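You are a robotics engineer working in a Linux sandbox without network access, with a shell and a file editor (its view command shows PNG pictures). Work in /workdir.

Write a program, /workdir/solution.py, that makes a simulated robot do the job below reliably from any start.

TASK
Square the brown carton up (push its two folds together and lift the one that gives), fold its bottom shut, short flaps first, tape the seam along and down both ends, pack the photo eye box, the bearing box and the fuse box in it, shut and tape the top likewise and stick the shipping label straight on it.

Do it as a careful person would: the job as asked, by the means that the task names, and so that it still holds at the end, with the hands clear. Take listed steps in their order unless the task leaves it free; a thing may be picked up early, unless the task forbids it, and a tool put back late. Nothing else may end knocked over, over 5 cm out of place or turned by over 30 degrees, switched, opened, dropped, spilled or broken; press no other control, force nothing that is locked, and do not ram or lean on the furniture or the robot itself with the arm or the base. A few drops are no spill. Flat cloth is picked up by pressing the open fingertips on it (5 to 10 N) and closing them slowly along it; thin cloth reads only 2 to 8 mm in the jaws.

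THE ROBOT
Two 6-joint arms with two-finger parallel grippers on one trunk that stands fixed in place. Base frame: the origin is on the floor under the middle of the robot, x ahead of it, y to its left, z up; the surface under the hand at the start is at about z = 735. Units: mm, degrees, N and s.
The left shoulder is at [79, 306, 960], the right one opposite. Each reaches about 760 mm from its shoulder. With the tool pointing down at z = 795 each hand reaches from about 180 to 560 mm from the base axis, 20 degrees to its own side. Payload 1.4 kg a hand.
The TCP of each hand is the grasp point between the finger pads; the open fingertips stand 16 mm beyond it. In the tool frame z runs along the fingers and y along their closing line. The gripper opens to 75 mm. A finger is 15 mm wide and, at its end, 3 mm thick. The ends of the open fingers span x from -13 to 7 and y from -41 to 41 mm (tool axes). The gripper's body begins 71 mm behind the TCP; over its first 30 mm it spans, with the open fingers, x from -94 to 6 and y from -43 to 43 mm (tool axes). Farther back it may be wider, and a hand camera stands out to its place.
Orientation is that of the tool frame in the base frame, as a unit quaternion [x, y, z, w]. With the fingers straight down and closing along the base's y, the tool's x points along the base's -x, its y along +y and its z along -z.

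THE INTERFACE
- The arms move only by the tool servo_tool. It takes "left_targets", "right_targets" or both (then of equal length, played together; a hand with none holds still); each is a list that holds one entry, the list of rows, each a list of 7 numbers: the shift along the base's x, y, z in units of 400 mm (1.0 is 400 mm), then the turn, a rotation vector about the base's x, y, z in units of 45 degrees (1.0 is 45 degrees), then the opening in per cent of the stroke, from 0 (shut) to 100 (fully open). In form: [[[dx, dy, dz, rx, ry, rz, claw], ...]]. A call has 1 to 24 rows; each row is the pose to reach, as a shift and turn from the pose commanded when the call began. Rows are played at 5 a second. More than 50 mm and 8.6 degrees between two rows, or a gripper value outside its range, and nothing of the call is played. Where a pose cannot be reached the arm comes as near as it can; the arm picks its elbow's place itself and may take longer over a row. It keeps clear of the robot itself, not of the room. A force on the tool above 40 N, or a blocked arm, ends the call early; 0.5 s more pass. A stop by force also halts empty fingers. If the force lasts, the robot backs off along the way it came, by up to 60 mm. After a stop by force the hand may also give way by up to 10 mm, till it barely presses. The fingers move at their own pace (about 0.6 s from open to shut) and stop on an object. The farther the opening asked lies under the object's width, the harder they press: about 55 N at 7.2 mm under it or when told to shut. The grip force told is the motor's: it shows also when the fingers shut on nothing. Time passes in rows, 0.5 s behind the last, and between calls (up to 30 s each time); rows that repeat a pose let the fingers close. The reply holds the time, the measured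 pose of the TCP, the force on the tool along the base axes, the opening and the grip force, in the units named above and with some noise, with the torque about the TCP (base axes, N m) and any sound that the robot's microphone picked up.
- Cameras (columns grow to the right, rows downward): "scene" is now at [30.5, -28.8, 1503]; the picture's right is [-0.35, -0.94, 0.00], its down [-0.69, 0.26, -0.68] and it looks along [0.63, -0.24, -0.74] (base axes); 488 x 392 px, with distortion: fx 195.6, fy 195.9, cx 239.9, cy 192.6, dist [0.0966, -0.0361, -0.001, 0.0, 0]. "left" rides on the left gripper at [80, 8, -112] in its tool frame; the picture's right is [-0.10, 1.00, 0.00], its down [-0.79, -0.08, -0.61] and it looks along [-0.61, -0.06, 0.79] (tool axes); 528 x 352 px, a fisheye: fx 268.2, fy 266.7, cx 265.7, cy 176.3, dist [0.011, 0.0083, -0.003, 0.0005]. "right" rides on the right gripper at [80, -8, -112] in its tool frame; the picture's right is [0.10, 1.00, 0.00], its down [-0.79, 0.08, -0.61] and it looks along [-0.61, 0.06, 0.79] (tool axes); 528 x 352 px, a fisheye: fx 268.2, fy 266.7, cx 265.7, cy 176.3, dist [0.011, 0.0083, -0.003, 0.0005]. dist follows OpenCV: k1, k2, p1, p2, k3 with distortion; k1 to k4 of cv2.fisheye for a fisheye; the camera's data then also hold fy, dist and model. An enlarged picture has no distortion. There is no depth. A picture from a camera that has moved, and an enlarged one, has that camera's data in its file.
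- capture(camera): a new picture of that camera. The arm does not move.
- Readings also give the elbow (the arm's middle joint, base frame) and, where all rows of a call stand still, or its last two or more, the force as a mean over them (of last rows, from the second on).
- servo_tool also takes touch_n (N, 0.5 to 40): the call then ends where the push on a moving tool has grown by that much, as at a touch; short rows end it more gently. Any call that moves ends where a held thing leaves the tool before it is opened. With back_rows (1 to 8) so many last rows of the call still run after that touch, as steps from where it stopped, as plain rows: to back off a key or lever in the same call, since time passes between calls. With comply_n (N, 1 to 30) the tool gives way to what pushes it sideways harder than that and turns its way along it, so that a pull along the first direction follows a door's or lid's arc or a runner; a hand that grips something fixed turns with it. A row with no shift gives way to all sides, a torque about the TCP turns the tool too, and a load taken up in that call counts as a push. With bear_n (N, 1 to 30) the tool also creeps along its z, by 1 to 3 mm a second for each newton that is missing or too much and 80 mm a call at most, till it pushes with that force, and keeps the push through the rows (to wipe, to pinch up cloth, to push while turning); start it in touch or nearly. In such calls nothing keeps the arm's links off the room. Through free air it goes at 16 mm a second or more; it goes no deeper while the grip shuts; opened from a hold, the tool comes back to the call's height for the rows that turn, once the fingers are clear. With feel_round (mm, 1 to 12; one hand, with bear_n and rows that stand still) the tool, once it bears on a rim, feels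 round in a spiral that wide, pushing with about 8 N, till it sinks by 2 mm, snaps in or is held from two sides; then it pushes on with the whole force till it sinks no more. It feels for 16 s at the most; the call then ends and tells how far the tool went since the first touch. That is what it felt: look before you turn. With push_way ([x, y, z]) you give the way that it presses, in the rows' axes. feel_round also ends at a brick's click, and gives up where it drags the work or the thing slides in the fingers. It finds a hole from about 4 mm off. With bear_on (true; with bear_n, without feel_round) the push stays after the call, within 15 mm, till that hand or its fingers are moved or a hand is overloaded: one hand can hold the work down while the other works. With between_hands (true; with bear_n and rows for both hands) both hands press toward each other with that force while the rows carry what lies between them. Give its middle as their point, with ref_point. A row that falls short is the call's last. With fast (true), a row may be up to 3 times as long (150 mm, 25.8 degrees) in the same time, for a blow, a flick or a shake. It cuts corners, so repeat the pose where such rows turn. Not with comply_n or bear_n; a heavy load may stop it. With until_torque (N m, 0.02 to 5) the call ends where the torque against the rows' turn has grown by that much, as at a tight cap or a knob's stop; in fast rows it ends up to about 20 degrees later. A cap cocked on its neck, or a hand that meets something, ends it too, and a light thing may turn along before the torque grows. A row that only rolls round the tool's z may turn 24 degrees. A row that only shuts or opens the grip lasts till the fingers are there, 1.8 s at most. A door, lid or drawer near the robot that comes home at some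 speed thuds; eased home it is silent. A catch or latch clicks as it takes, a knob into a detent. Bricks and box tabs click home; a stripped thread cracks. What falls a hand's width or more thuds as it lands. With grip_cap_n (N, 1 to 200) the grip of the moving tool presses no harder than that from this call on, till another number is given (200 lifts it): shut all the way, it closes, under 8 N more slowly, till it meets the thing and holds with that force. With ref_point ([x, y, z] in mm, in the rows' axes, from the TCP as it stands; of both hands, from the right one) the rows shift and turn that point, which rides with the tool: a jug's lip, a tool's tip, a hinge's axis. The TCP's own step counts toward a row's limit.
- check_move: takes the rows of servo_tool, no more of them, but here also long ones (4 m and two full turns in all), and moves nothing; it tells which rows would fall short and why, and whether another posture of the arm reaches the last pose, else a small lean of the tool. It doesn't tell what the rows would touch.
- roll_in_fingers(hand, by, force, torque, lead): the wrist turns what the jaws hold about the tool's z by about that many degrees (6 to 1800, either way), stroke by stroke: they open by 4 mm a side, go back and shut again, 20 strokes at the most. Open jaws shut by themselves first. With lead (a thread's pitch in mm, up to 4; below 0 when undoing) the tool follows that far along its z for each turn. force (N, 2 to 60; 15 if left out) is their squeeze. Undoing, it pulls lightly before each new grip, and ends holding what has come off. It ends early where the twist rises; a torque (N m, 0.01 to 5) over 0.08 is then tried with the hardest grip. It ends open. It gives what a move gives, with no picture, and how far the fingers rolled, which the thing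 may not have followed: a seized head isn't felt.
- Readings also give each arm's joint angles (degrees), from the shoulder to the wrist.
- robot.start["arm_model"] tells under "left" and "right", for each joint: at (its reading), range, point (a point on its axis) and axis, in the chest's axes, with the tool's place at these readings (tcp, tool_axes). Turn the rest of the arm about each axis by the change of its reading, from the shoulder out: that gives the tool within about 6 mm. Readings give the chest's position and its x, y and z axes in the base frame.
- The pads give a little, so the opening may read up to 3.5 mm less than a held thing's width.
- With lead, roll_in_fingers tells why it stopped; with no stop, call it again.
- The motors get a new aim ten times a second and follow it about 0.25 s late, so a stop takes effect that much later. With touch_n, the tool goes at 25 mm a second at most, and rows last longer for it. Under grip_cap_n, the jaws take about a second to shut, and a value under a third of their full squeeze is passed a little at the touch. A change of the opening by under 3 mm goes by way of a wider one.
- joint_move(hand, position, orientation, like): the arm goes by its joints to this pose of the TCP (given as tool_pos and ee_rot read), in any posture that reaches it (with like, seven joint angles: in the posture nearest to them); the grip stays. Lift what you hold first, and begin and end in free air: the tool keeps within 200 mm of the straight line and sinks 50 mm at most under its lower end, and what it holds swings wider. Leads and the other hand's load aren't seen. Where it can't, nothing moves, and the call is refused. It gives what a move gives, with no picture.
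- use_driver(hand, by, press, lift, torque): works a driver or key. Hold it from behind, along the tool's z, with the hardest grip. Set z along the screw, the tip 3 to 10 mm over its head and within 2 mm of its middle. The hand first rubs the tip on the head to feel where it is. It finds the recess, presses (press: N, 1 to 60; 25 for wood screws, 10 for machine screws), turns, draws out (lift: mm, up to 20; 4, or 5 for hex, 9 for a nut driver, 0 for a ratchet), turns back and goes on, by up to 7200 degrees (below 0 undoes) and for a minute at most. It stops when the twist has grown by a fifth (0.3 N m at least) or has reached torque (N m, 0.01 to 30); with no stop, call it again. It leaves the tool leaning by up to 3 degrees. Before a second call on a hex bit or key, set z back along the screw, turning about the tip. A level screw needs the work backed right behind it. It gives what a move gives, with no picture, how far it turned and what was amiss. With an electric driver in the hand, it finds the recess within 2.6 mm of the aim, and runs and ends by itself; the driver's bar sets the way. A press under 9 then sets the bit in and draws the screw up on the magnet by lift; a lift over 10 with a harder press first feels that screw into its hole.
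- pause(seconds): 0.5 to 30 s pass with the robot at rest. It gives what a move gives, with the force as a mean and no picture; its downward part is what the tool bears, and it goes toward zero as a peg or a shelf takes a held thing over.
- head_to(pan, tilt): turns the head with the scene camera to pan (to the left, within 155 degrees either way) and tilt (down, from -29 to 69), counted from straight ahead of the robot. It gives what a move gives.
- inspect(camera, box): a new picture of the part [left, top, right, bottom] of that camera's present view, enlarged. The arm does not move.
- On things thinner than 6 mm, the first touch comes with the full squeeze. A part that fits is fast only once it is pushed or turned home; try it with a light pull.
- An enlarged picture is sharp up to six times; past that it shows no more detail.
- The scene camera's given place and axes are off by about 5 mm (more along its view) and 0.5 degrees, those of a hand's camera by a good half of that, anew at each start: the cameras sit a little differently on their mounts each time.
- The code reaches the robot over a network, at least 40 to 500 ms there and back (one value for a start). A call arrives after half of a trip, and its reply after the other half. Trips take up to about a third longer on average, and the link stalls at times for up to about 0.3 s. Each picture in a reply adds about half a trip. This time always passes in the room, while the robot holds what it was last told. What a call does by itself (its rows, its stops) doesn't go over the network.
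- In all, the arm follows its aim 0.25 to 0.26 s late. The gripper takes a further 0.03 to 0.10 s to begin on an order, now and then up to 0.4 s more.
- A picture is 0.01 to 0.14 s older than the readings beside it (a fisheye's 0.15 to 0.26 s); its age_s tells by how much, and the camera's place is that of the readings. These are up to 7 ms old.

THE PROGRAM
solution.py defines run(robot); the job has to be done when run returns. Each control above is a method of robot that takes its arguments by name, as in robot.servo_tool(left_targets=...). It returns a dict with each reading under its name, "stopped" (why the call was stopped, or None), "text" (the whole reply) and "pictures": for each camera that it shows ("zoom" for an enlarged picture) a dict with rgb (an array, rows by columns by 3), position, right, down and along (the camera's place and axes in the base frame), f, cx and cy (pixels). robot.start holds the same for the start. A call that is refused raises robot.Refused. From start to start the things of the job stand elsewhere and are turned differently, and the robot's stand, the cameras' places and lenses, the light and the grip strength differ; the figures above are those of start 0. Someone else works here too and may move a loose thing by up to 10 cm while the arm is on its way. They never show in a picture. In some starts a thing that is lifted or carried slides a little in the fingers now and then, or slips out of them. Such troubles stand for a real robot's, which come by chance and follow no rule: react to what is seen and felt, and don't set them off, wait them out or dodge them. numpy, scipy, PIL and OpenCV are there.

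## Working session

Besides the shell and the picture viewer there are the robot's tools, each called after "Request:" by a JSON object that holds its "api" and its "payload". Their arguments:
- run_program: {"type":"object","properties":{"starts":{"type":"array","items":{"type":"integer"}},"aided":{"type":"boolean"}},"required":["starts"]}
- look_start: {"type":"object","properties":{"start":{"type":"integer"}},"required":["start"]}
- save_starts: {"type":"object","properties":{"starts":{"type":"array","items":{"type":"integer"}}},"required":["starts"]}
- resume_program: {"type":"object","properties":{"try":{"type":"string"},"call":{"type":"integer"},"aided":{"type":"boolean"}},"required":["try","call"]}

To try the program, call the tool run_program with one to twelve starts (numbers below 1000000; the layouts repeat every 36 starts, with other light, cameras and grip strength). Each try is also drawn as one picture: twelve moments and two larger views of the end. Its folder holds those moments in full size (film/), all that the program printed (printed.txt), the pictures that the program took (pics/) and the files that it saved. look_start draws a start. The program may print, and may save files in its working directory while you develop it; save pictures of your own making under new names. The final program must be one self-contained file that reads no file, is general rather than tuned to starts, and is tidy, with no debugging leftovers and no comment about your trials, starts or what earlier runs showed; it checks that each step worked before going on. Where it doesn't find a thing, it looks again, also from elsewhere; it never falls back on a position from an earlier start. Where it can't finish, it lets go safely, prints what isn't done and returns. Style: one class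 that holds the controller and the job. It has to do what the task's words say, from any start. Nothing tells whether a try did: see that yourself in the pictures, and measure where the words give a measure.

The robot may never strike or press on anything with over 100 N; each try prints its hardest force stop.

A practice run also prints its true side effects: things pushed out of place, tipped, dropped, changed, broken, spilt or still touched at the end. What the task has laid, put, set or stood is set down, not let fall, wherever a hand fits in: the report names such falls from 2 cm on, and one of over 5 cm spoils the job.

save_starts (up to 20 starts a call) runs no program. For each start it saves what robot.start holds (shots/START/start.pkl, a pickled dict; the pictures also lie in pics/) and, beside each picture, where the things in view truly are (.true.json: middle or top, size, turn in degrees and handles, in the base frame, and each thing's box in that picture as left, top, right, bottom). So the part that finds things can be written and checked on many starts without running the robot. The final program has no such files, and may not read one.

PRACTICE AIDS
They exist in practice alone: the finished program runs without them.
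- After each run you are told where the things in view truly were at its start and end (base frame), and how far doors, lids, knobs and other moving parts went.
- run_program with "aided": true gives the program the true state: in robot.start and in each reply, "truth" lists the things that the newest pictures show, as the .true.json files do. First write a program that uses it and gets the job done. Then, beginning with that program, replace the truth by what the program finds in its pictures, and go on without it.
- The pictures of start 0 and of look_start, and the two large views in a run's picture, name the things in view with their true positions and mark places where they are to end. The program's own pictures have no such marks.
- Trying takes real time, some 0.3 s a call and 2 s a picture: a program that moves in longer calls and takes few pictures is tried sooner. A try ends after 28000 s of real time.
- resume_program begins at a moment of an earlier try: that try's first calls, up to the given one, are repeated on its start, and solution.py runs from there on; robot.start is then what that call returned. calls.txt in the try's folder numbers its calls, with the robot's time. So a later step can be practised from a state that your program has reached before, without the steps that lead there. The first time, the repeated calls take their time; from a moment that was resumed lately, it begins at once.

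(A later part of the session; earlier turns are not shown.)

View /workdir/v/ends060.png

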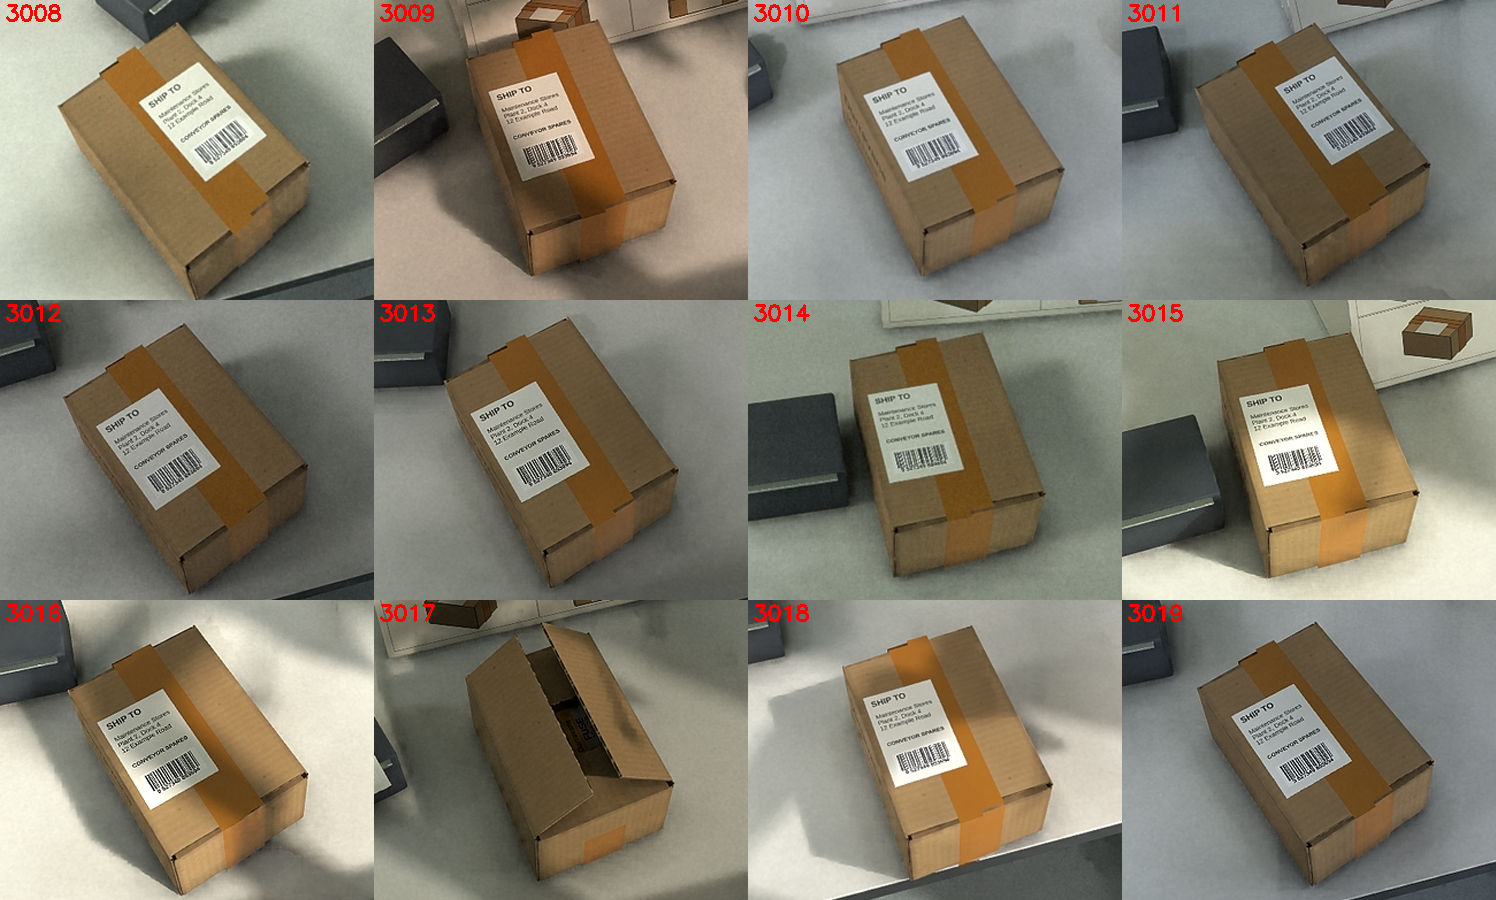

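View /workdir/runs/060_start3017/film.png

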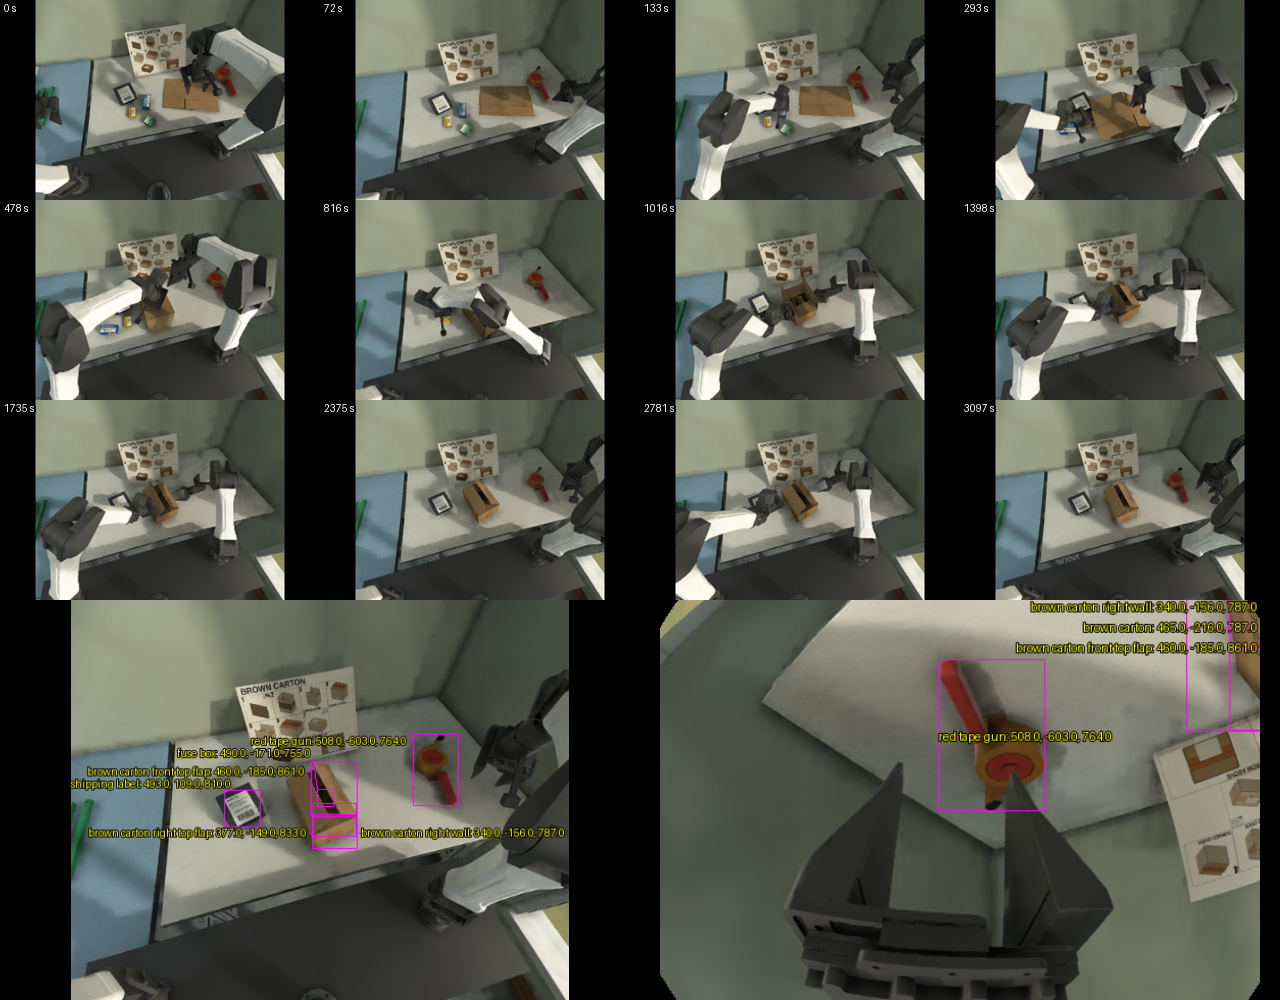

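```bash
cd /workdir && cat src/g_job.py
```

```text
    # ------------------------------------------------------------ handling

    def retry(self, work, *arguments, tries=3):
        """Does a piece of work; if it fails, the hands let go and it begins again."""
        before = self.doubt
        try:
            for left in range(tries, 0, -1):
                try:
                    return work(*arguments)
                except self.troubles:
                    self.doubt = 3.
                    self.let_go()
                    if left == 1:
                        raise
        finally:
            self.doubt = before

    def let_go(self):
        """Puts back what the hands hold, and takes them clear. One that can't move yet is tried after the other."""
        carton, low = self.blocks(['carton']), [*SIDE]
        for hand in low * 2:
            if self.opening(hand) < 1.5:
                self.loads[hand] = EMPTY
            tip = self.tip(hand)
            over = [corners[7, 2] + 45 - tip[2, 3] for corners in carton if gap(origin(tip), corners) < 10]
            width = 0 if self.loads[hand].weight else min(75, self.opening(hand) + 12)
            if hand in low:
                with suppress(*self.troubles):
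                    rise = max(60 * (tip[2, 3] < 1000), *over, 0)
                    self.follow({hand: way(shift(z=np.array([0, rise])) @ tip, width)})
                    low.remove(hand)
        for hand in sorted(SIDE, key=lambda hand: self.loads[hand].weight):
            with suppress(*self.troubles):
                if self.loads[hand].weight:
                    self.put_back(hand)
                self.stand_back(hands=[hand])
        self.cap = FIRM

    def grasp(self, hand, name, phases, grip):
        """Picks up a box or the gun. Its home is kept till it is set down."""
        box = self.boxes.get(name)
        width = box.wide if box else HANDLE
        self.approach({hand: phases})
        offset = self.confirm(hand, name)
        _, down, shut, lift = (moved(offset, whole) for whole in phases)
        self.follow({hand: down})
        offset = self.trim(hand, part(down, [-1]), 1, 4, 11) if 5 < length(self.miss(hand, down)) < 14 else shift()
        if length(self.miss(hand, down)) > 9:
            raise RuntimeError(f'the hand did not get round the {name}')
        self.cap = GENTLE if box else FIRM
        self.follow({hand: moved(offset, shut)}, hold=5)
        if not -6 < self.opening(hand) - width < 12:
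            if box and abs(self.opening(hand) - box.high) < 4:
                self.boxes[name] = on_its_side(box)
            raise RuntimeError(f'the {name} is not in the fingers')
        place = self.places.pop(name)
        homeward = on_table(*self.homes.setdefault(name, place)) @ inverse(on_table(*place))
        back = homeward @ np.concatenate([lift.poses[::-1], shut.poses]) @ inverse(grip)
        if not box:
            grip = grip @ nudge(six_of(inverse(shut.poses[-1]) @ self.tip(hand)) * (1, 0, 1, 0, 1, 0))
            self.seated = self.hand_view(hand)
        self.loads[hand] = box_load(box, grip) if box else gun_load(grip)
        self.returns[hand] = name, back, grip, down.widths[0]
        self.follow({hand: lift})
        if self.opening(hand) < width - 6:
            raise RuntimeError(f'the {name} slipped')

    def put_back(self, hand):
        """Sets down what the hand holds at that thing's home."""
        name, back, grip, width = self.returns[hand]
        if name not in BOXES:
            self.approach({hand: [way(back[0] @ grip)]})
            grip = self.gun_seat()[0]
        self.set_down(hand, name, leaving(back @ grip, width), self.homes[name])

    def set_down(self, hand, name, phases, place=None):
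        """Sets down what the hand holds, on the table if a place is given. A box that catches is tried aside."""
        width, meant = self.opening(hand), phases
        self.approach({hand: [part(phases[0], slice(-2))]})
        offset = self.trim(hand, part(phases[0], [-3]), X + Y, 3, 24)
        for aside in (0, 8, -8):
            phases = [moved(shift(*aside * meant[0].poses[-1, :2, 0]) @ offset, whole) for whole in meant]
            self.follow({hand: part(phases[0], slice(-3 if aside else -2, None))}, 10, 2)
            miss = origin(self.tip(hand)) - origin(meant[0].poses[-1])
            if miss[2] < 11 or name not in BOXES:
                break
        if self.opening(hand) < width / 2:
            raise RuntimeError(f'the {name} slipped')
        if miss[2] > 42 or length(miss[:2]) > 30:
            raise RuntimeError(f'the {name} does not go down')
        self.loads[hand] = EMPTY
        del self.homes[name]
        if place is not None:
            self.places[name] = place
        self.phase({hand: phases}, 1, hold=3)
        self.phase({hand: phases}, 2, 22, 0)
        self.cap = FIRM

    def clutter(self, name, frames):
        """The cost of a thing's lying at these frames, for what is near it and the table's edges."""
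        balls, radius = floor_balls(bounds(self.shape_of(name)) * (1, 1.5 if name in BOXES else 1, 1))
        edge = np.minimum(frames[..., 0, 3] - self.near, self.left - frames[..., 1, 3]).min(-1) - 45
        return self.hindrance(carry(frames, balls), radius, np.inf) + dread(edge, 8)

    def shift_box(self, name, drawback):
        """Carries a box to the spot with the least drawback; if no hand gets round it, it is only pushed free."""
        self.stand_back()
        for other in {name} | set(BOXES) & set(self.places):
            self.refind(other)
        box, options = self.boxes[name], []
        grips = box_grips(box)
        with self.reaching_for(name) as start:
            picks = [self.effort([(hand, picking(box, grip))], start) for hand, grip in grips]
            for k in np.argsort(picks)[:4]:
                hand, grip = grips[k]

                def cost(spots):
                    return (self.effort([(hand, putting(box, grip))], spots)
                            + self.clutter(name, on_table(*spots.T)[:, None])
                            + drawback(spots) + length(spots[:, :2] - HANDY) / 100)
                if picks[k] < 12:
                    spot, total = search(cost, (self.near + 110, 100, start[2]), (90, 130, 120), 120)
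                    options.append((total + picks[k], k, spot, self.plan(hand, picking(box, grip), start),
                                    self.plan(hand, putting(box, grip), spot)))
        if not options:
            return self.push_box(name)
        _, k, spot, pick, put = options[self.choose([option[0] for option in options])]
        hand, grip = grips[k]
        self.grasp(hand, name, pick, grip)
        self.set_down(hand, name, put, spot)

    def push_box(self, name):
        """Pushes a box to where a hand gets round it."""
        box, options = self.boxes[name], []
        with self.reaching_for(name) as start:
            for direction in range(0, 360, 90):
                spots = start + np.outer(range(30, 151, 20), (cos(start[2] + direction), sin(start[2] + direction), 0))
                picks = [self.effort([(hand, picking(box, grip))], spots) for hand, grip in box_grips(box)]
                gains = (np.min(picks, 0).clip(0, 30) + length(spots - start) / 40 + length(spots[:, :2] - HANDY) / 40
                         + self.clutter(name, between(start, spots, (.4, .7, 1))))
                for hand in SIDE:
                    costs = gains + self.effort([(hand, pushing(box, direction))], start, spots)
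                    options.append((costs.min(), hand, direction, spots[costs.argmin()]))
            _, hand, direction, spot = options[self.choose([option[0] for option in options])]
            phases = self.plan(hand, pushing(box, direction), start, spot)
        self.approach({hand: [urged(phases[0], 1)]}, 12)
        self.places[name] = spot

    def facing(self, yaw):
        """The carton's place, with that one of its two like directions that is nearer to yaw."""
        x, y, now = self.places['carton']
        self.places['carton'] = np.array([x, y, yaw + wrap(now - yaw, 180)])
        return self.places['carton']

    def slide(self, goal):
        """Slides the folded carton toward a place, with a fingertip of each hand on it."""
        start, hull = self.places['carton'], bounds(self.shape)
        points = block(np.linspace(hull[0, 0] + 28, hull[7, 0] - 28, 5),
                       np.linspace(hull[0, 1] + 28, hull[7, 1] - 28, 4), [0])
        actions, choices = [sliding(x, y) for x, y, _ in points], []
        apart = length(points[:, None] - points)
        lopsided = length((points[:, None] + points)[..., :2] / 2 - hull.mean(0)[:2])
        for share in np.array((1, .6, .3)) * min(1, 40 / (abs(goal[2] - start[2]) + .1)):
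            stop = start + share * (goal - start)
            left, right = (np.array([self.rate(hand, action, start, stop).min() for action in actions])
                           for hand in SIDE)
            leftward = (lambda ys: ys[:, None] - ys)(carry(between(start, stop, [.5])[0], points)[:, 1])
            costs = (left[:, None] + right + dread(apart - 60, 40) + dread(leftward - 110, 20) + lopsided / 12
                     + 12 * (1 - share))
            choices.append((costs.min(), share, stop, np.unravel_index(costs.argmin(), costs.shape)))
        _, _, stop, chosen = min(choices)
        self.approach({hand: [urged(*self.plan(hand, actions[k], start, stop), 2.3)]
                       for hand, k in zip(SIDE, chosen)}, 14)
        self.places['carton'] = stop

    def drag(self, hand, name, phases, width, goal):
        """Pinches a part of a thing that is so wide, and takes the thing along to goal."""
        plans = {hand: phases}
        self.approach(plans)
        self.cap = GENTLE
        self.phase(plans, 1, hold=5)
        if self.opening(hand) < 1 or abs(self.opening(hand) - width) > 6:
            raise RuntimeError(f'the {name} is not in the fingers')
        self.follow({hand: urged(phases[2], 1.5)}, 12, 2)
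        self.places[name] = goal
        self.phase(plans, 3, hold=3)
        self.cap = FIRM
        self.phase(plans, 4, 25, 0)

    def haul(self, goal, by_flap):
        """Takes the standing carton toward a place: between both hands, or by a long flap if allowed and easier."""
        start, action = self.places['carton'], dragging(self.middle)
        asides = block((0, -30), (0, -45, 45), [0])
        stops = np.vstack([goal, *(start + share * (goal - start) + asides for share in (.75, .5, .3))])
        motions = [shoving(int(-start[2] // 90) + k, self.middle) for k in (0, 1)]
        costs = [self.effort(self.both(tipping, *motion), start, stops) + dread(48 - abs(stops[:, 2] - start[2]), 4)
                 for motion in motions]
        costs += [self.effort([(hand, action)], start, stops) + 4 for hand in SIDE if by_flap]
        costs += self.crowding(bounds(self.shape), start, stops) + 16 * labour(goal - stops) / labour(goal - start)
        means, k = divmod(self.choose(costs.ravel()), len(stops))
        if means < len(motions):
            self.squeeze(motions[means], stops[k], self.shape, friction=1)
        else:
            hand = [*SIDE][means - len(motions)]
            self.drag(hand, 'carton', self.plan(hand, action, start, stops[k]), BOARD, stops[k])

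    def tow_gun(self, drawback):
        """Draws the tape gun to the spot with the least drawback, and looks where it has got to."""
        action = towing()
        with self.reaching_for('tape gun') as start:
            def cost(spots):
                return (self.effort([('right', action)], start, spots) + drawback(spots)
                        + self.clutter('tape gun', between(start, spots, (.5, 1))))
            spot = search(cost, start, (60, 60, 14))[0]
            phases = self.plan('right', action, start, spot)
        self.approach({'right': [part(phases[0], [0])]})
        self.confirm('right', 'tape gun')
        self.gun_home = start if self.gun_home is None else self.gun_home
        self.drag('right', 'tape gun', phases, HANDLE, spot)
        self.stand_back(PARKED, ['right'])
        self.refind('tape gun')

    def squeeze(self, motion, goal, shape, friction=0):
        """Both hands squeeze the carton, carry out a motion that leaves it at goal in this shape, and let go."""
        plans = {hand: self.plan(hand, action, self.places['carton'], goal)
                 for hand, action in self.both(tipping, *motion)}
        self.approach(plans)
        self.phase(plans, 1, 8, 2)
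        if self.span() < 2 * motion[1] - 25:
            raise RuntimeError('the carton is not between the hands')
        self.follow({hand: urged(phases[2], friction) for hand, phases in plans.items()}, 15)
        self.places['carton'], self.shape = goal, shape
        self.phase(plans, 3, 12, 0)

    def passages(self, goals, boxes):
        """The first stops and the costs of the carton's two ways to these places: straight and by the near edge."""
        start, hull = self.places['carton'], bounds(self.shape)
        corners = np.where((goals[:, :1] > start[0]) == (1, 0, 0), start, goals)
        roundabout = self.crowding(hull, start, corners, boxes) + self.crowding(hull, corners, goals, boxes)
        return np.array([goals, corners]), np.array([self.crowding(hull, start, goals, boxes), roundabout])

    def bring(self, works, yaw, wishes=lambda places, boxes: 0, by_flap=True):
        """Moves the carton, and boxes that are in the way, till works cost little; it is to point about at yaw."""
        def cost(places, boxes=3):
            return (self.effort(works, places, boxes=boxes) + wishes(places, boxes)
                    + self.passages(places, boxes)[1].min(0) + dread(50 - abs(places[:, 2] - yaw), 3))
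        seeds = block(range(320, 501, 45), range(-240, 61, 60), (yaw - 13, yaw + 5))
        goal = np.array([*self.places['carton'][:2], yaw])
        for content in range(2, 12):
            start = self.places['carton']
            goal, least = search(cost, np.vstack([goal, start, seeds]), np.array((40, 45, 13)), 60, 5)
            if cost(start[None])[0] < least + content:
                goal = start
            total, blame = cost(goal[None], np.inf)[0], {}
            for name in set(BOXES) & set(self.places):
                place = self.places.pop(name)
                blame[name], self.places[name] = total - cost(goal[None], np.inf)[0], place
            stops, costs = self.passages(goal[None], 3)
            stop = stops[costs.argmin(), 0]
            if max([0, *blame.values()]) > 4 + content:
                with suppress(*self.troubles):
                    self.retry(self.shift_box, max(blame, key=blame.get), self.intrusion(works, stop, goal), tries=2)
            elif goal is start:
                return
            elif self.corner < 10:
                self.slide(stop)
            else:
                self.haul(stop, by_flap)
            self.measure()

    def intrusion(self, works, stop, goal):
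        """The drawback of a box at any spots, for the carton's way by stop to goal and for the works there."""
        floor, radius = floor_balls(bounds(self.shape))
        frames = between([self.places['carton'], stop], [stop, goal], (.5, .75, 1))
        balls = [(middle, radius) for middle in carry(frames, floor).reshape(-1, 3)]
        for hand, action, *load in works:
            whole = chain(action[self.rate(hand, action, goal, None, *load, boxes=0).argmin()][1])
            for middles in hand_balls(on_table(*goal) @ whole.poses, whole.widths, BALLS):
                balls += zip(middles, BALLS[:, 3])
        low = np.array([(*middle[:2], radius) for middle, radius in balls if middle[2] - radius < TABLE + 60])
        return lambda spots: dread((length(spots[:, None, :2] - low[:, :2]) - low[:, 2]).min(1) - 55, 20)

    def tip_over(self, motion, earlier, later, next_works):
        """Gives the carton a quarter turn, from one shape into another and to where the next works cost little."""
        if self.measure(earlier, later):
            return
        start, works, hull = self.places['carton'], self.both(tipping, *motion), bounds(earlier + later)
        goal = search(lambda places: self.effort(works, start, places) + self.effort(next_works, places, boxes=3)
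                      + self.crowding(hull, start, places), start, (35, 45, 8))[0]
        self.squeeze(motion, goal, later)
        if self.measure(later, earlier):
            raise RuntimeError('the carton did not turn over')

    # ------------------------------------------------------------ the steps

    def both(self, action, *arguments):
        return [(hand, action(hand, *arguments)) for hand in SIDE]

    def span(self):
        return length(origin(self.tip('left')) - origin(self.tip('right')))

    def clear_table(self):
        """Takes the boxes to the left, where the standing carton will not shut them in."""
        for name in [*BOXES] * 2:
            if name not in self.places or self.places[name][1] < 0:
                self.shift_box(name, lambda spots: dread(spots[:, 1] - 20, 35))

    def square_up(self):
        """Opens the carton and holds it beyond square, for so long that it springs back to square."""
        for height in (8.5, 10, 7, 9.3, 7.8, 11, 8.5):
            self.measure_corner()
            if 88.5 < self.corner < 98:
                return
            if self.corner < 10:
                self.shape = lying_shape(FLAT)
                self.bring(self.both(squaring, 'right', FLAT) + self.both(tipping, *STAND_UP), -90,
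                           lambda places, boxes: self.hindrance(carry(on_table(*places.T), SWEEP)[:, None], 8, boxes))
            pusher = 'right' if self.corner < 90 else 'left'
            corner = min(self.corner, 180 - self.corner)
            plans = {hand: self.plan(hand, action) for hand, action in self.both(squaring, pusher, corner, height)}
            self.approach(plans)
            if corner > 10:
                self.follow({hand: chain(phases[2:5]) for hand, phases in plans.items()}, 20, 0)
            elif not self.break_open(plans):
                continue
            self.shape = lying_shape(80)
            self.phase(plans, 5, 12, 2)
            self.phase(plans, 6, 25, 0)
            self.phase({pusher: plans[pusher]}, 7, 10)
            self.reading = self.robot.pause(seconds=WALL_HOLD if pusher == 'right' else .5)
            self.phase({pusher: plans[pusher]}, 8, 18, 0)
        raise RuntimeError('the carton does not stay square')

    def break_open(self, plans):
        """Pushes the folds of the folded carton together and lifts one. If it does not give, the hands leave it."""
        self.phase(plans, 1, 4, 3)
        for hand in SIDE:
            if abs(self.tip(hand)[2, 3] - TABLE) < 6:
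                self.touches[hand].append(self.bent_joints(hand))
                self.fit_arm(hand)
        self.follow({'left': plans['left'][2], 'right': part(plans['right'][0], [-1])}, 6)
        rise = self.trim('right', plans['right'][2], Z, .9, 7.2)
        self.follow({'left': part(plans['left'][3], [0]), 'right': moved(rise, part(plans['right'][3], [0]))}, 10, 2)
        flat = self.span()
        if flat > CARTON_LENGTH + CARTON_WIDTH - 12:
            self.follow({'left': plans['left'][3], 'right': moved(rise, plans['right'][3])}, 10, 2)
            self.phase(plans, 4, 6, 3)
            if 8 < flat - self.span() < 40:
                return True
            self.follow({hand: part(chain(phases[:5]), [14, 12, 10, 8, 6]) for hand, phases in plans.items()}, 15)
        self.follow({hand: part(chain(phases[:5]), [4, 3, 1, 0]) for hand, phases in plans.items()}, 15)
        return False

    def stand_up(self):
        self.tip_over(STAND_UP, lying_shape(self.corner), standing(UPSIDE_DOWN), self.both(creasing, UPSIDE_DOWN))

    def lay_on_end(self):
        self.facing(0)
        self.tip_over(LAY_ON_END, standing(UPSIDE_DOWN, SHUT, SHUT), ON_END, self.both(tipping, *SET_UPRIGHT))

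    def set_upright(self):
        self.tip_over(SET_UPRIGHT, ON_END, standing(UPRIGHT), [])
        self.middle = UPRIGHT

    def clear_long_flaps(self):
        """A long flap that leans in would catch the short ones; it is bent back."""
        for bend in (22, 28, 34):
            leans = self.long_leans()
            if leans.max() < (2 if self.doubt else 3.3):
                return
            action = dragging(self.middle, [leans.argmax()], bend)
            hand = min(SIDE, key=lambda hand: self.effort([(hand, action)], self.places['carton']))
            self.bring([(hand, action)], self.places['carton'][2])
            self.drag(hand, 'carton', self.plan(hand, action), BOARD, self.places['carton'])
            self.measure()

    def fold_short_flaps(self):
        """The hands take turns: one creases its flap while the other holds the carton."""
        self.facing(-90)
        states = [*itertools.product((0, SPRUNG, 90), repeat=2)] if self.doubt else [OPEN]
        rests = states[self.measure(*(standing(self.middle, state) for state in states))]
        if self.middle == UPRIGHT and rests == OPEN:
            self.clear_long_flaps()
        works = [(hand, creasing(hand, self.middle, rest)) for hand, rest in zip(SIDE, rests)]
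        self.bring(works, -90)
        plans = {hand: self.plan(hand, action) for hand, action in works}
        self.approach(plans)
        for hand, hold in ('left', plans['right'][1]), ('right', plans['left'][3]):
            self.phase({'right': plans['right']}, 1 if hand == 'left' else 2)
            self.follow({hand: plans[hand][3], OTHER[hand]: against(hold, plans[hand][3])}, 15)
            if length(self.miss(hand, plans[hand][3])) > 22:
                raise RuntimeError('a short flap does not fold')
        self.reading = self.robot.pause(seconds=FLAP_HOLD)
        self.phase(plans, 4, 20, 0)
        if self.measure(standing(self.middle, SHUT), standing(self.middle)):
            raise RuntimeError('the short flaps stay up')

    def choose_gun_grip(self):
        """The hand's pose on the gun, the phases of taking it, and their cost."""
        action = arming()
        with self.reaching_for('tape gun') as place:
            costs = self.rate('right', action, place)
        best = self.choose(costs)
        phases = [moved(on_table(*place), whole) for whole in action[best][1]]
        return gun_grip(*GUN_GRIPS[best][1][:2]), phases, costs.min()

    def fetch_gun(self):
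        """Looks for the tape gun, and draws it nearer if the hand cannot take it well where it lies."""
        self.stand_back(PARKED, ['right'])
        self.refind('tape gun')
        for content in (6, 12, 20):
            start = self.places['tape gun']
            if self.choose_gun_grip()[2] < content:
                return
            self.tow_gun(lambda spots: self.effort([('right', arming())], spots) * 2 + labour(spots - start) / 2)
        raise RuntimeError('the tape gun is out of reach')

    def return_gun(self):
        for _ in range(4):
            if self.gun_home is None:
                return
            self.stand_back(PARKED, ['right'])
            self.refind('tape gun')
            if labour(self.places['tape gun'] - self.gun_home) < .5:
                return
            self.tow_gun(lambda spots: 25 * labour(spots - self.gun_home))
        raise RuntimeError('the tape gun is not back in its place')

    def tape_shut(self):
        """Folds the long flaps, holds them with the left hand and tapes them with the right."""
        self.facing(0)
        states = [*itertools.product((0, SPRUNG), repeat=2), SHUT] if self.doubt else [OPEN]
        rests = states[self.measure(*(standing(self.middle, SHUT, state) for state in states))]
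        self.fetch_gun()
        grip, low = self.choose_gun_grip()[0], 40 if self.doubt else 42
        seam, side = holding(self.middle)
        folds = [(hand, folding(hand, self.middle, rest)) for hand, rest in zip(SIDE, rests)]
        works = folds + [('left', seam), ('left', side), ('right', taping(self.middle, grip, low), gun_load(grip))]
        works += self.both(tipping, *LAY_ON_END) * (self.middle == UPSIDE_DOWN)
        self.bring(works, 10, by_flap=not any(rests))
        seam, side = self.plan('left', seam), self.plan('left', side)
        if rests == SHUT:
            self.approach({'left': seam}, 15)
        else:
            self.fold_long_flaps({hand: self.plan(hand, action) for hand, action in folds}, seam[0])
        whole = self.roll_tape(self.start_tape(self.take_gun(low), seam[0]), seam, side)
        self.stand_back(hands=['left'])
        self.put_back('right')
        self.measure()
        if not whole or self.tape_cover() < .8:
            raise RuntimeError('the seam is not taped in one piece')

    def fold_long_flaps(self, plans, hold):
        """Both hands fold a flap; then the left one goes on to hold both down."""
        self.approach(plans)
        self.phase(plans, 1, 9, 2)
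        if max(length(self.miss(hand, plans[hand][1]) * (1, 1, 1.7)) for hand in SIDE) > 28:
            raise RuntimeError('the long flaps do not shut')
        self.shape = standing(self.middle, SHUT, SHUT)
        self.reading = self.robot.pause(seconds=8.)
        self.follow({'left': chain([plans['left'][2], hold])}, 15, 2)
        if abs(self.miss('left', hold)[2] - 3) > 8:
            raise RuntimeError('the long flaps do not lie flat')
        self.phase({'right': plans['right']}, 2, 22, 0)

    def take_gun(self, low):
        """Takes the gun behind the carton, anew if it slides far in the fingers. Gives the phases of taping."""
        for _ in range(3):
            grip, pick, _ = self.choose_gun_grip()
            self.grasp('right', 'tape gun', pick, grip)
            self.approach({'right': self.plan('right', taping(self.middle, grip, low), load=self.loads['right'])})
            grip, seen = self.gun_seat()
            action = taping(self.middle, grip, low)
            if seen and self.effort([('right', action, self.loads['right'])], self.places['carton']) < 40:
                return self.plan('right', action, load=self.loads['right'])
            self.put_back('right')
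            self.stand_back(PARKED, ['right'])
            self.refind('tape gun')
        raise RuntimeError('the tape gun slides in the fingers')

    def start_tape(self, tape, hold):
        """Rolls the tape up the far wall, a little aside if it is not heard to run. Gives the phases for that line."""
        across = direct(on_table(*self.places['carton']), Y)
        for aside, harder in (0, 1), (-17, 1.2), (0, 1.5), (17, 1.2):
            line = behind, far_wall, *_ = [moved(shift(*aside * across), whole) for whole in tape]
            offset = self.trim('right', part(behind, [-1]), 1, 6, 48)
            if self.roll(moved(offset, far_wall._replace(forces=harder * far_wall.forces)), hold)[-1:] == ['rip']:
                return line
            if length(self.miss('right', far_wall)) > 25:
                self.roll(part(behind, [-1, 0]), hold)
                raise RuntimeError('the roller does not meet the wall')
            self.roll(part(far_wall, [-1])._replace(forces=0 * Z[None]), hold)
        raise RuntimeError('the tape does not stick')

    def roll_tape(self, tape, seam, side):
        """Runs the gun on and cuts the tape. Tells if that ran in one piece.

        The left hand gives way once the tape holds the flaps.
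        """
        behind, _, far_edge, first_part, second_part, near_edge, near_wall, cut, away = tape
        heard = self.roll(far_edge, seam[0])
        if self.miss('right', far_edge) @ (X - Z) > 9:
            first_part = moved(self.trim('right', part(far_edge, [-1]), 1, 8, 64), first_part)
        heard += self.roll(first_part, seam[0])
        if heard[-1:] != ['rip'] or length(self.miss('right', first_part)) > 28:
            self.roll(part(behind, [0]), seam[0])
            raise RuntimeError('the tape does not run')
        self.follow({'left': chain([seam[1], side[0]])}, 15)
        heard += self.roll(second_part, side[0])
        on_wall = self.roll(near_edge, side[0])
        whole = 'snap' not in heard + on_wall
        on_wall += self.roll(near_wall, side[0])
        whole = whole and 'rip' in on_wall and (self.doubt or 'snap' not in on_wall)
        for k in range(len(cut.poses)):
            if on_wall[-1:] != ['snap']:
                on_wall += self.roll(part(cut, [k]), side[0])
        self.follow({'right': away, 'left': side[1]}, 20)
        return whole

    def roll(self, tape, hold):
        """The gun follows a way while the left hand holds the carton against it. Gives the sounds of the tape."""
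        if length(self.miss('left', hold)) > 32:
            raise RuntimeError('the left hand has slipped off the carton')
        self.heard = ''
        self.follow({'right': tape, 'left': against(hold, tape)}, 11)
        return re.findall('rip|snap', self.heard)
```

View /workdir/v/m.png

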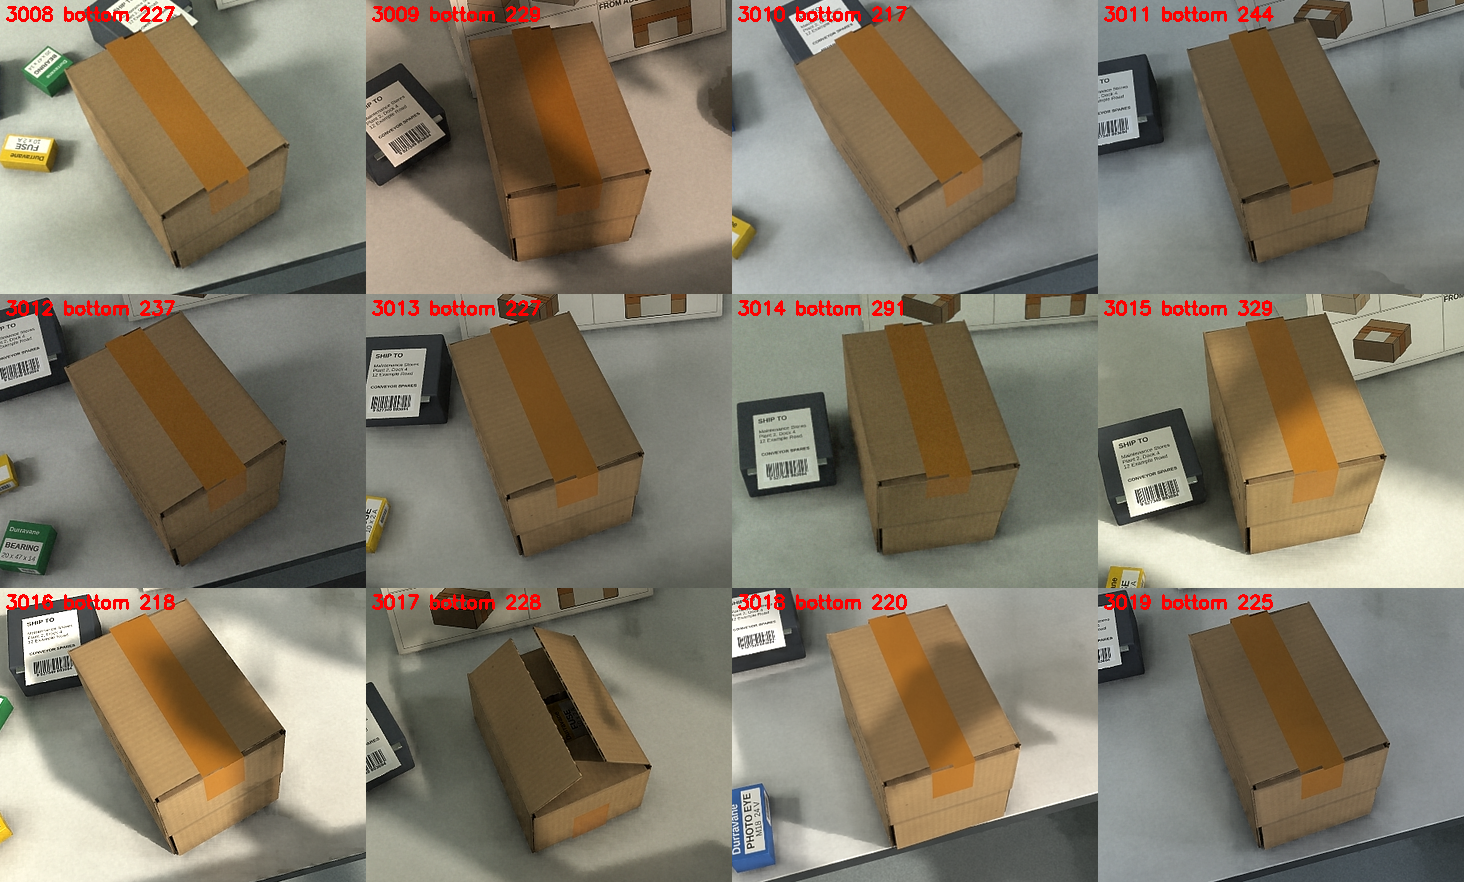

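View /workdir/v/m2.png

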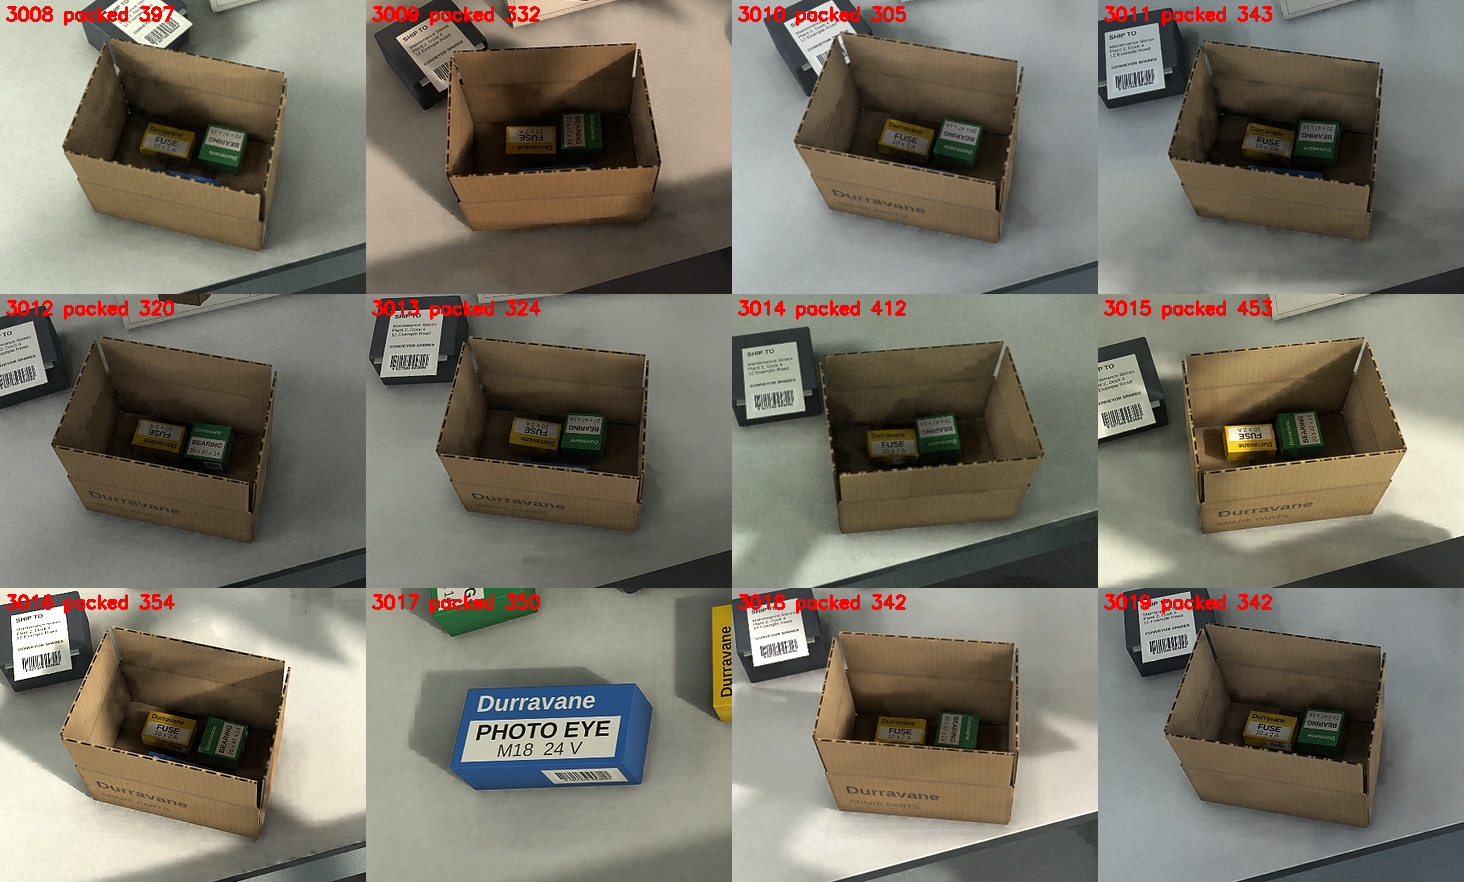

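```bash
cd /workdir && sed -n 355,600p runs/060_start3017/calls.txt | cut -c1-150 | awk '{printf "%s | ", $0; if (NR%3==0) print ""}' | cut -c1-330; ls runs/060_start3017
```

```text
355 875.0 s joint_move | 356 875.8 s joint_move | 357 876.7 s servo_tool | 
358 878.7 s servo_tool | 359 883.2 s servo_tool | 360 890.8 s pause | 
361 893.1 s servo_tool | 362 898.7 s servo_tool | 363 899.5 s servo_tool | 
364 899.6 s inspect | 365 900.0 s inspect | 366 902.6 s servo_tool | 
367 902.7 s inspect | 368 910.9 s servo_tool | 369 914.3 s servo_tool | 
370 915.9 s servo_tool | 371 918.9 s servo_tool | 372 922.1 s servo_tool | 
373 923.5 s servo_tool | 374 924.7 s servo_tool | 375 928.5 s servo_tool | 
376 928.6 s inspect | 377 937.1 s servo_tool | 378 941.1 s servo_tool | 
379 942.7 s servo_tool | 380 945.5 s servo_tool | 381 949.2 s servo_tool | 
382 952.6 s servo_tool | 383 958.2 s servo_tool | 384 961.6 s servo_tool | 
385 961.7 s inspect | 386 969.8 s servo_tool | 387 974.4 s servo_tool | 
388 976.0 s servo_tool | 389 978.8 s servo_tool | 390 982.4 s servo_tool | 
391 985.9 s servo_tool | 392 991.4 s servo_tool | 393 994.8 s servo_tool | 
394 994.9 s inspect | 395 1003.5 s servo_tool | 396 1007.5 s servo_tool | 
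397 1009.1 s servo_tool | 398 1012.0 s servo_tool | 399 1015.7 s servo_tool | 
400 1019.1 s servo_tool | 401 1024.6 s servo_tool | 402 1028.0 s servo_tool | 
403 1028.1 s inspect | 404 1035.7 s servo_tool | 405 1039.7 s servo_tool | 
406 1041.3 s servo_tool | 407 1044.1 s servo_tool | 408 1047.7 s servo_tool | 
409 1051.1 s servo_tool | 410 1056.6 s servo_tool | 411 1060.0 s servo_tool | 
412 1060.1 s inspect | 413 1067.0 s servo_tool | 414 1071.2 s servo_tool | 
415 1072.8 s servo_tool | 416 1075.6 s servo_tool | 417 1079.2 s servo_tool | 
418 1082.6 s servo_tool | 419 1088.1 s servo_tool | 420 1091.5 s servo_tool | 
421 1091.6 s inspect | 422 1098.5 s servo_tool | 423 1102.5 s servo_tool | 
424 1104.3 s servo_tool | 425 1107.1 s servo_tool | 426 1110.7 s servo_tool | 
427 1114.3 s servo_tool | 428 1119.8 s servo_tool | 429 1123.2 s servo_tool | 
430 1123.3 s inspect | 431 1130.2 s servo_tool | 432 1134.3 s servo_tool | 
433 1136.0 s servo_tool | 434 1138.8 s servo_tool | 435 1142.4 s servo_tool | 
436 1145.8 s servo_tool | 437 1151.3 s servo_tool | 438 1154.7 s servo_tool | 
439 1154.8 s inspect | 440 1161.7 s servo_tool | 441 1165.9 s servo_tool | 
442 1167.5 s servo_tool | 443 1170.3 s servo_tool | 444 1173.9 s servo_tool | 
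445 1177.3 s servo_tool | 446 1182.8 s servo_tool | 447 1186.2 s servo_tool | 
448 1186.3 s inspect | 449 1193.5 s servo_tool | 450 1197.7 s servo_tool | 
451 1199.2 s servo_tool | 452 1202.0 s servo_tool | 453 1205.7 s servo_tool | 
454 1209.1 s servo_tool | 455 1214.5 s servo_tool | 456 1218.0 s servo_tool | 
457 1218.0 s inspect | 458 1223.7 s servo_tool | 459 1224.7 s servo_tool | 
460 1226.3 s servo_tool | 461 1231.7 s servo_tool | 462 1232.5 s servo_tool | 
463 1241.1 s pause | 464 1246.5 s servo_tool | 465 1249.1 s servo_tool | 
466 1250.9 s servo_tool | 467 1254.9 s servo_tool | 468 1255.9 s servo_tool | 
469 1257.0 s pause | 470 1257.1 s capture | 471 1259.5 s servo_tool | 
472 1260.5 s servo_tool | 473 1261.5 s servo_tool | 474 1263.5 s servo_tool | 
475 1263.6 s capture | 476 1266.5 s servo_tool | 477 1269.7 s servo_tool | 
478 1271.7 s servo_tool | 479 1277.1 s servo_tool | 480 1278.5 s servo_tool | 
481 1282.8 s servo_tool | 482 1283.8 s servo_tool | 483 1284.9 s pause | 
484 1285.0 s capture | 485 1285.9 s servo_tool | 486 1286.9 s servo_tool | 
487 1287.9 s servo_tool | 488 1288.9 s servo_tool | 489 1292.5 s servo_tool | 
490 1294.1 s servo_tool | 491 1295.9 s servo_tool | 492 1298.7 s servo_tool | 
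493 1298.8 s inspect | 494 1301.6 s servo_tool | 495 1301.7 s inspect | 
496 1309.0 s servo_tool | 497 1311.0 s servo_tool | 498 1312.6 s servo_tool | 
499 1315.6 s servo_tool | 500 1319.2 s servo_tool | 501 1322.6 s servo_tool | 
502 1328.1 s servo_tool | 503 1329.9 s servo_tool | 504 1330.0 s inspect | 
505 1337.0 s servo_tool | 506 1338.4 s servo_tool | 507 1340.1 s servo_tool | 
508 1343.1 s servo_tool | 509 1346.7 s servo_tool | 510 1350.1 s servo_tool | 
511 1355.6 s servo_tool | 512 1357.4 s servo_tool | 513 1357.5 s inspect | 
514 1364.5 s servo_tool | 515 1365.9 s servo_tool | 516 1367.5 s servo_tool | 
517 1370.5 s servo_tool | 518 1374.1 s servo_tool | 519 1377.5 s servo_tool | 
520 1383.0 s servo_tool | 521 1384.8 s servo_tool | 522 1384.9 s inspect | 
523 1392.2 s servo_tool | 524 1393.7 s servo_tool | 525 1395.3 s servo_tool | 
526 1398.3 s servo_tool | 527 1402.0 s servo_tool | 528 1405.4 s servo_tool | 
529 1410.9 s servo_tool | 530 1412.7 s servo_tool | 531 1412.8 s inspect | 
532 1420.2 s servo_tool | 533 1422.9 s servo_tool | 534 1424.5 s servo_tool | 
535 1427.5 s servo_tool | 536 1431.1 s servo_tool | 537 1434.5 s servo_tool | 
538 1440.0 s servo_tool | 539 1441.6 s servo_tool | 540 1441.7 s inspect | 
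541 1449.1 s servo_tool | 542 1451.5 s servo_tool | 543 1453.1 s servo_tool | 
544 1456.1 s servo_tool | 545 1459.7 s servo_tool | 546 1463.2 s servo_tool | 
547 1468.7 s servo_tool | 548 1470.5 s servo_tool | 549 1470.6 s inspect | 
550 1478.3 s servo_tool | 551 1479.5 s servo_tool | 552 1481.2 s servo_tool | 
553 1484.2 s servo_tool | 554 1487.8 s servo_tool | 555 1491.2 s servo_tool | 
556 1496.7 s servo_tool | 557 1498.5 s servo_tool | 558 1498.6 s inspect | 
559 1506.3 s servo_tool | 560 1508.8 s servo_tool | 561 1510.4 s servo_tool | 
562 1513.4 s servo_tool | 563 1517.0 s servo_tool | 564 1520.4 s servo_tool | 
565 1526.0 s servo_tool | 566 1527.6 s servo_tool | 567 1527.7 s inspect | 
568 1535.5 s servo_tool | 569 1536.8 s servo_tool | 570 1538.5 s servo_tool | 
571 1541.7 s servo_tool | 572 1545.3 s servo_tool | 573 1548.7 s servo_tool | 
574 1554.2 s servo_tool | 575 1555.8 s servo_tool | 576 1555.9 s inspect | 
577 1563.6 s servo_tool | 578 1565.8 s servo_tool | 579 1567.4 s servo_tool | 
580 1570.5 s servo_tool | 581 1574.0 s servo_tool | 582 1577.5 s servo_tool | 
583 1583.0 s servo_tool | 584 1584.8 s servo_tool | 585 1584.9 s inspect | 
586 1590.5 s servo_tool | 587 1592.2 s servo_tool | 588 1597.6 s servo_tool | 
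589 1606.2 s pause | 590 1611.6 s servo_tool | 591 1614.8 s servo_tool | 
592 1616.8 s servo_tool | 593 1620.7 s servo_tool | 594 1621.7 s servo_tool | 
595 1622.7 s pause | 596 1622.8 s capture | 597 1625.3 s servo_tool | 
598 1626.3 s servo_tool | 599 1627.3 s servo_tool | 600 1629.3 s servo_tool | 
calls.txt
film
film.png
pics
printed.txt
solution.py
```

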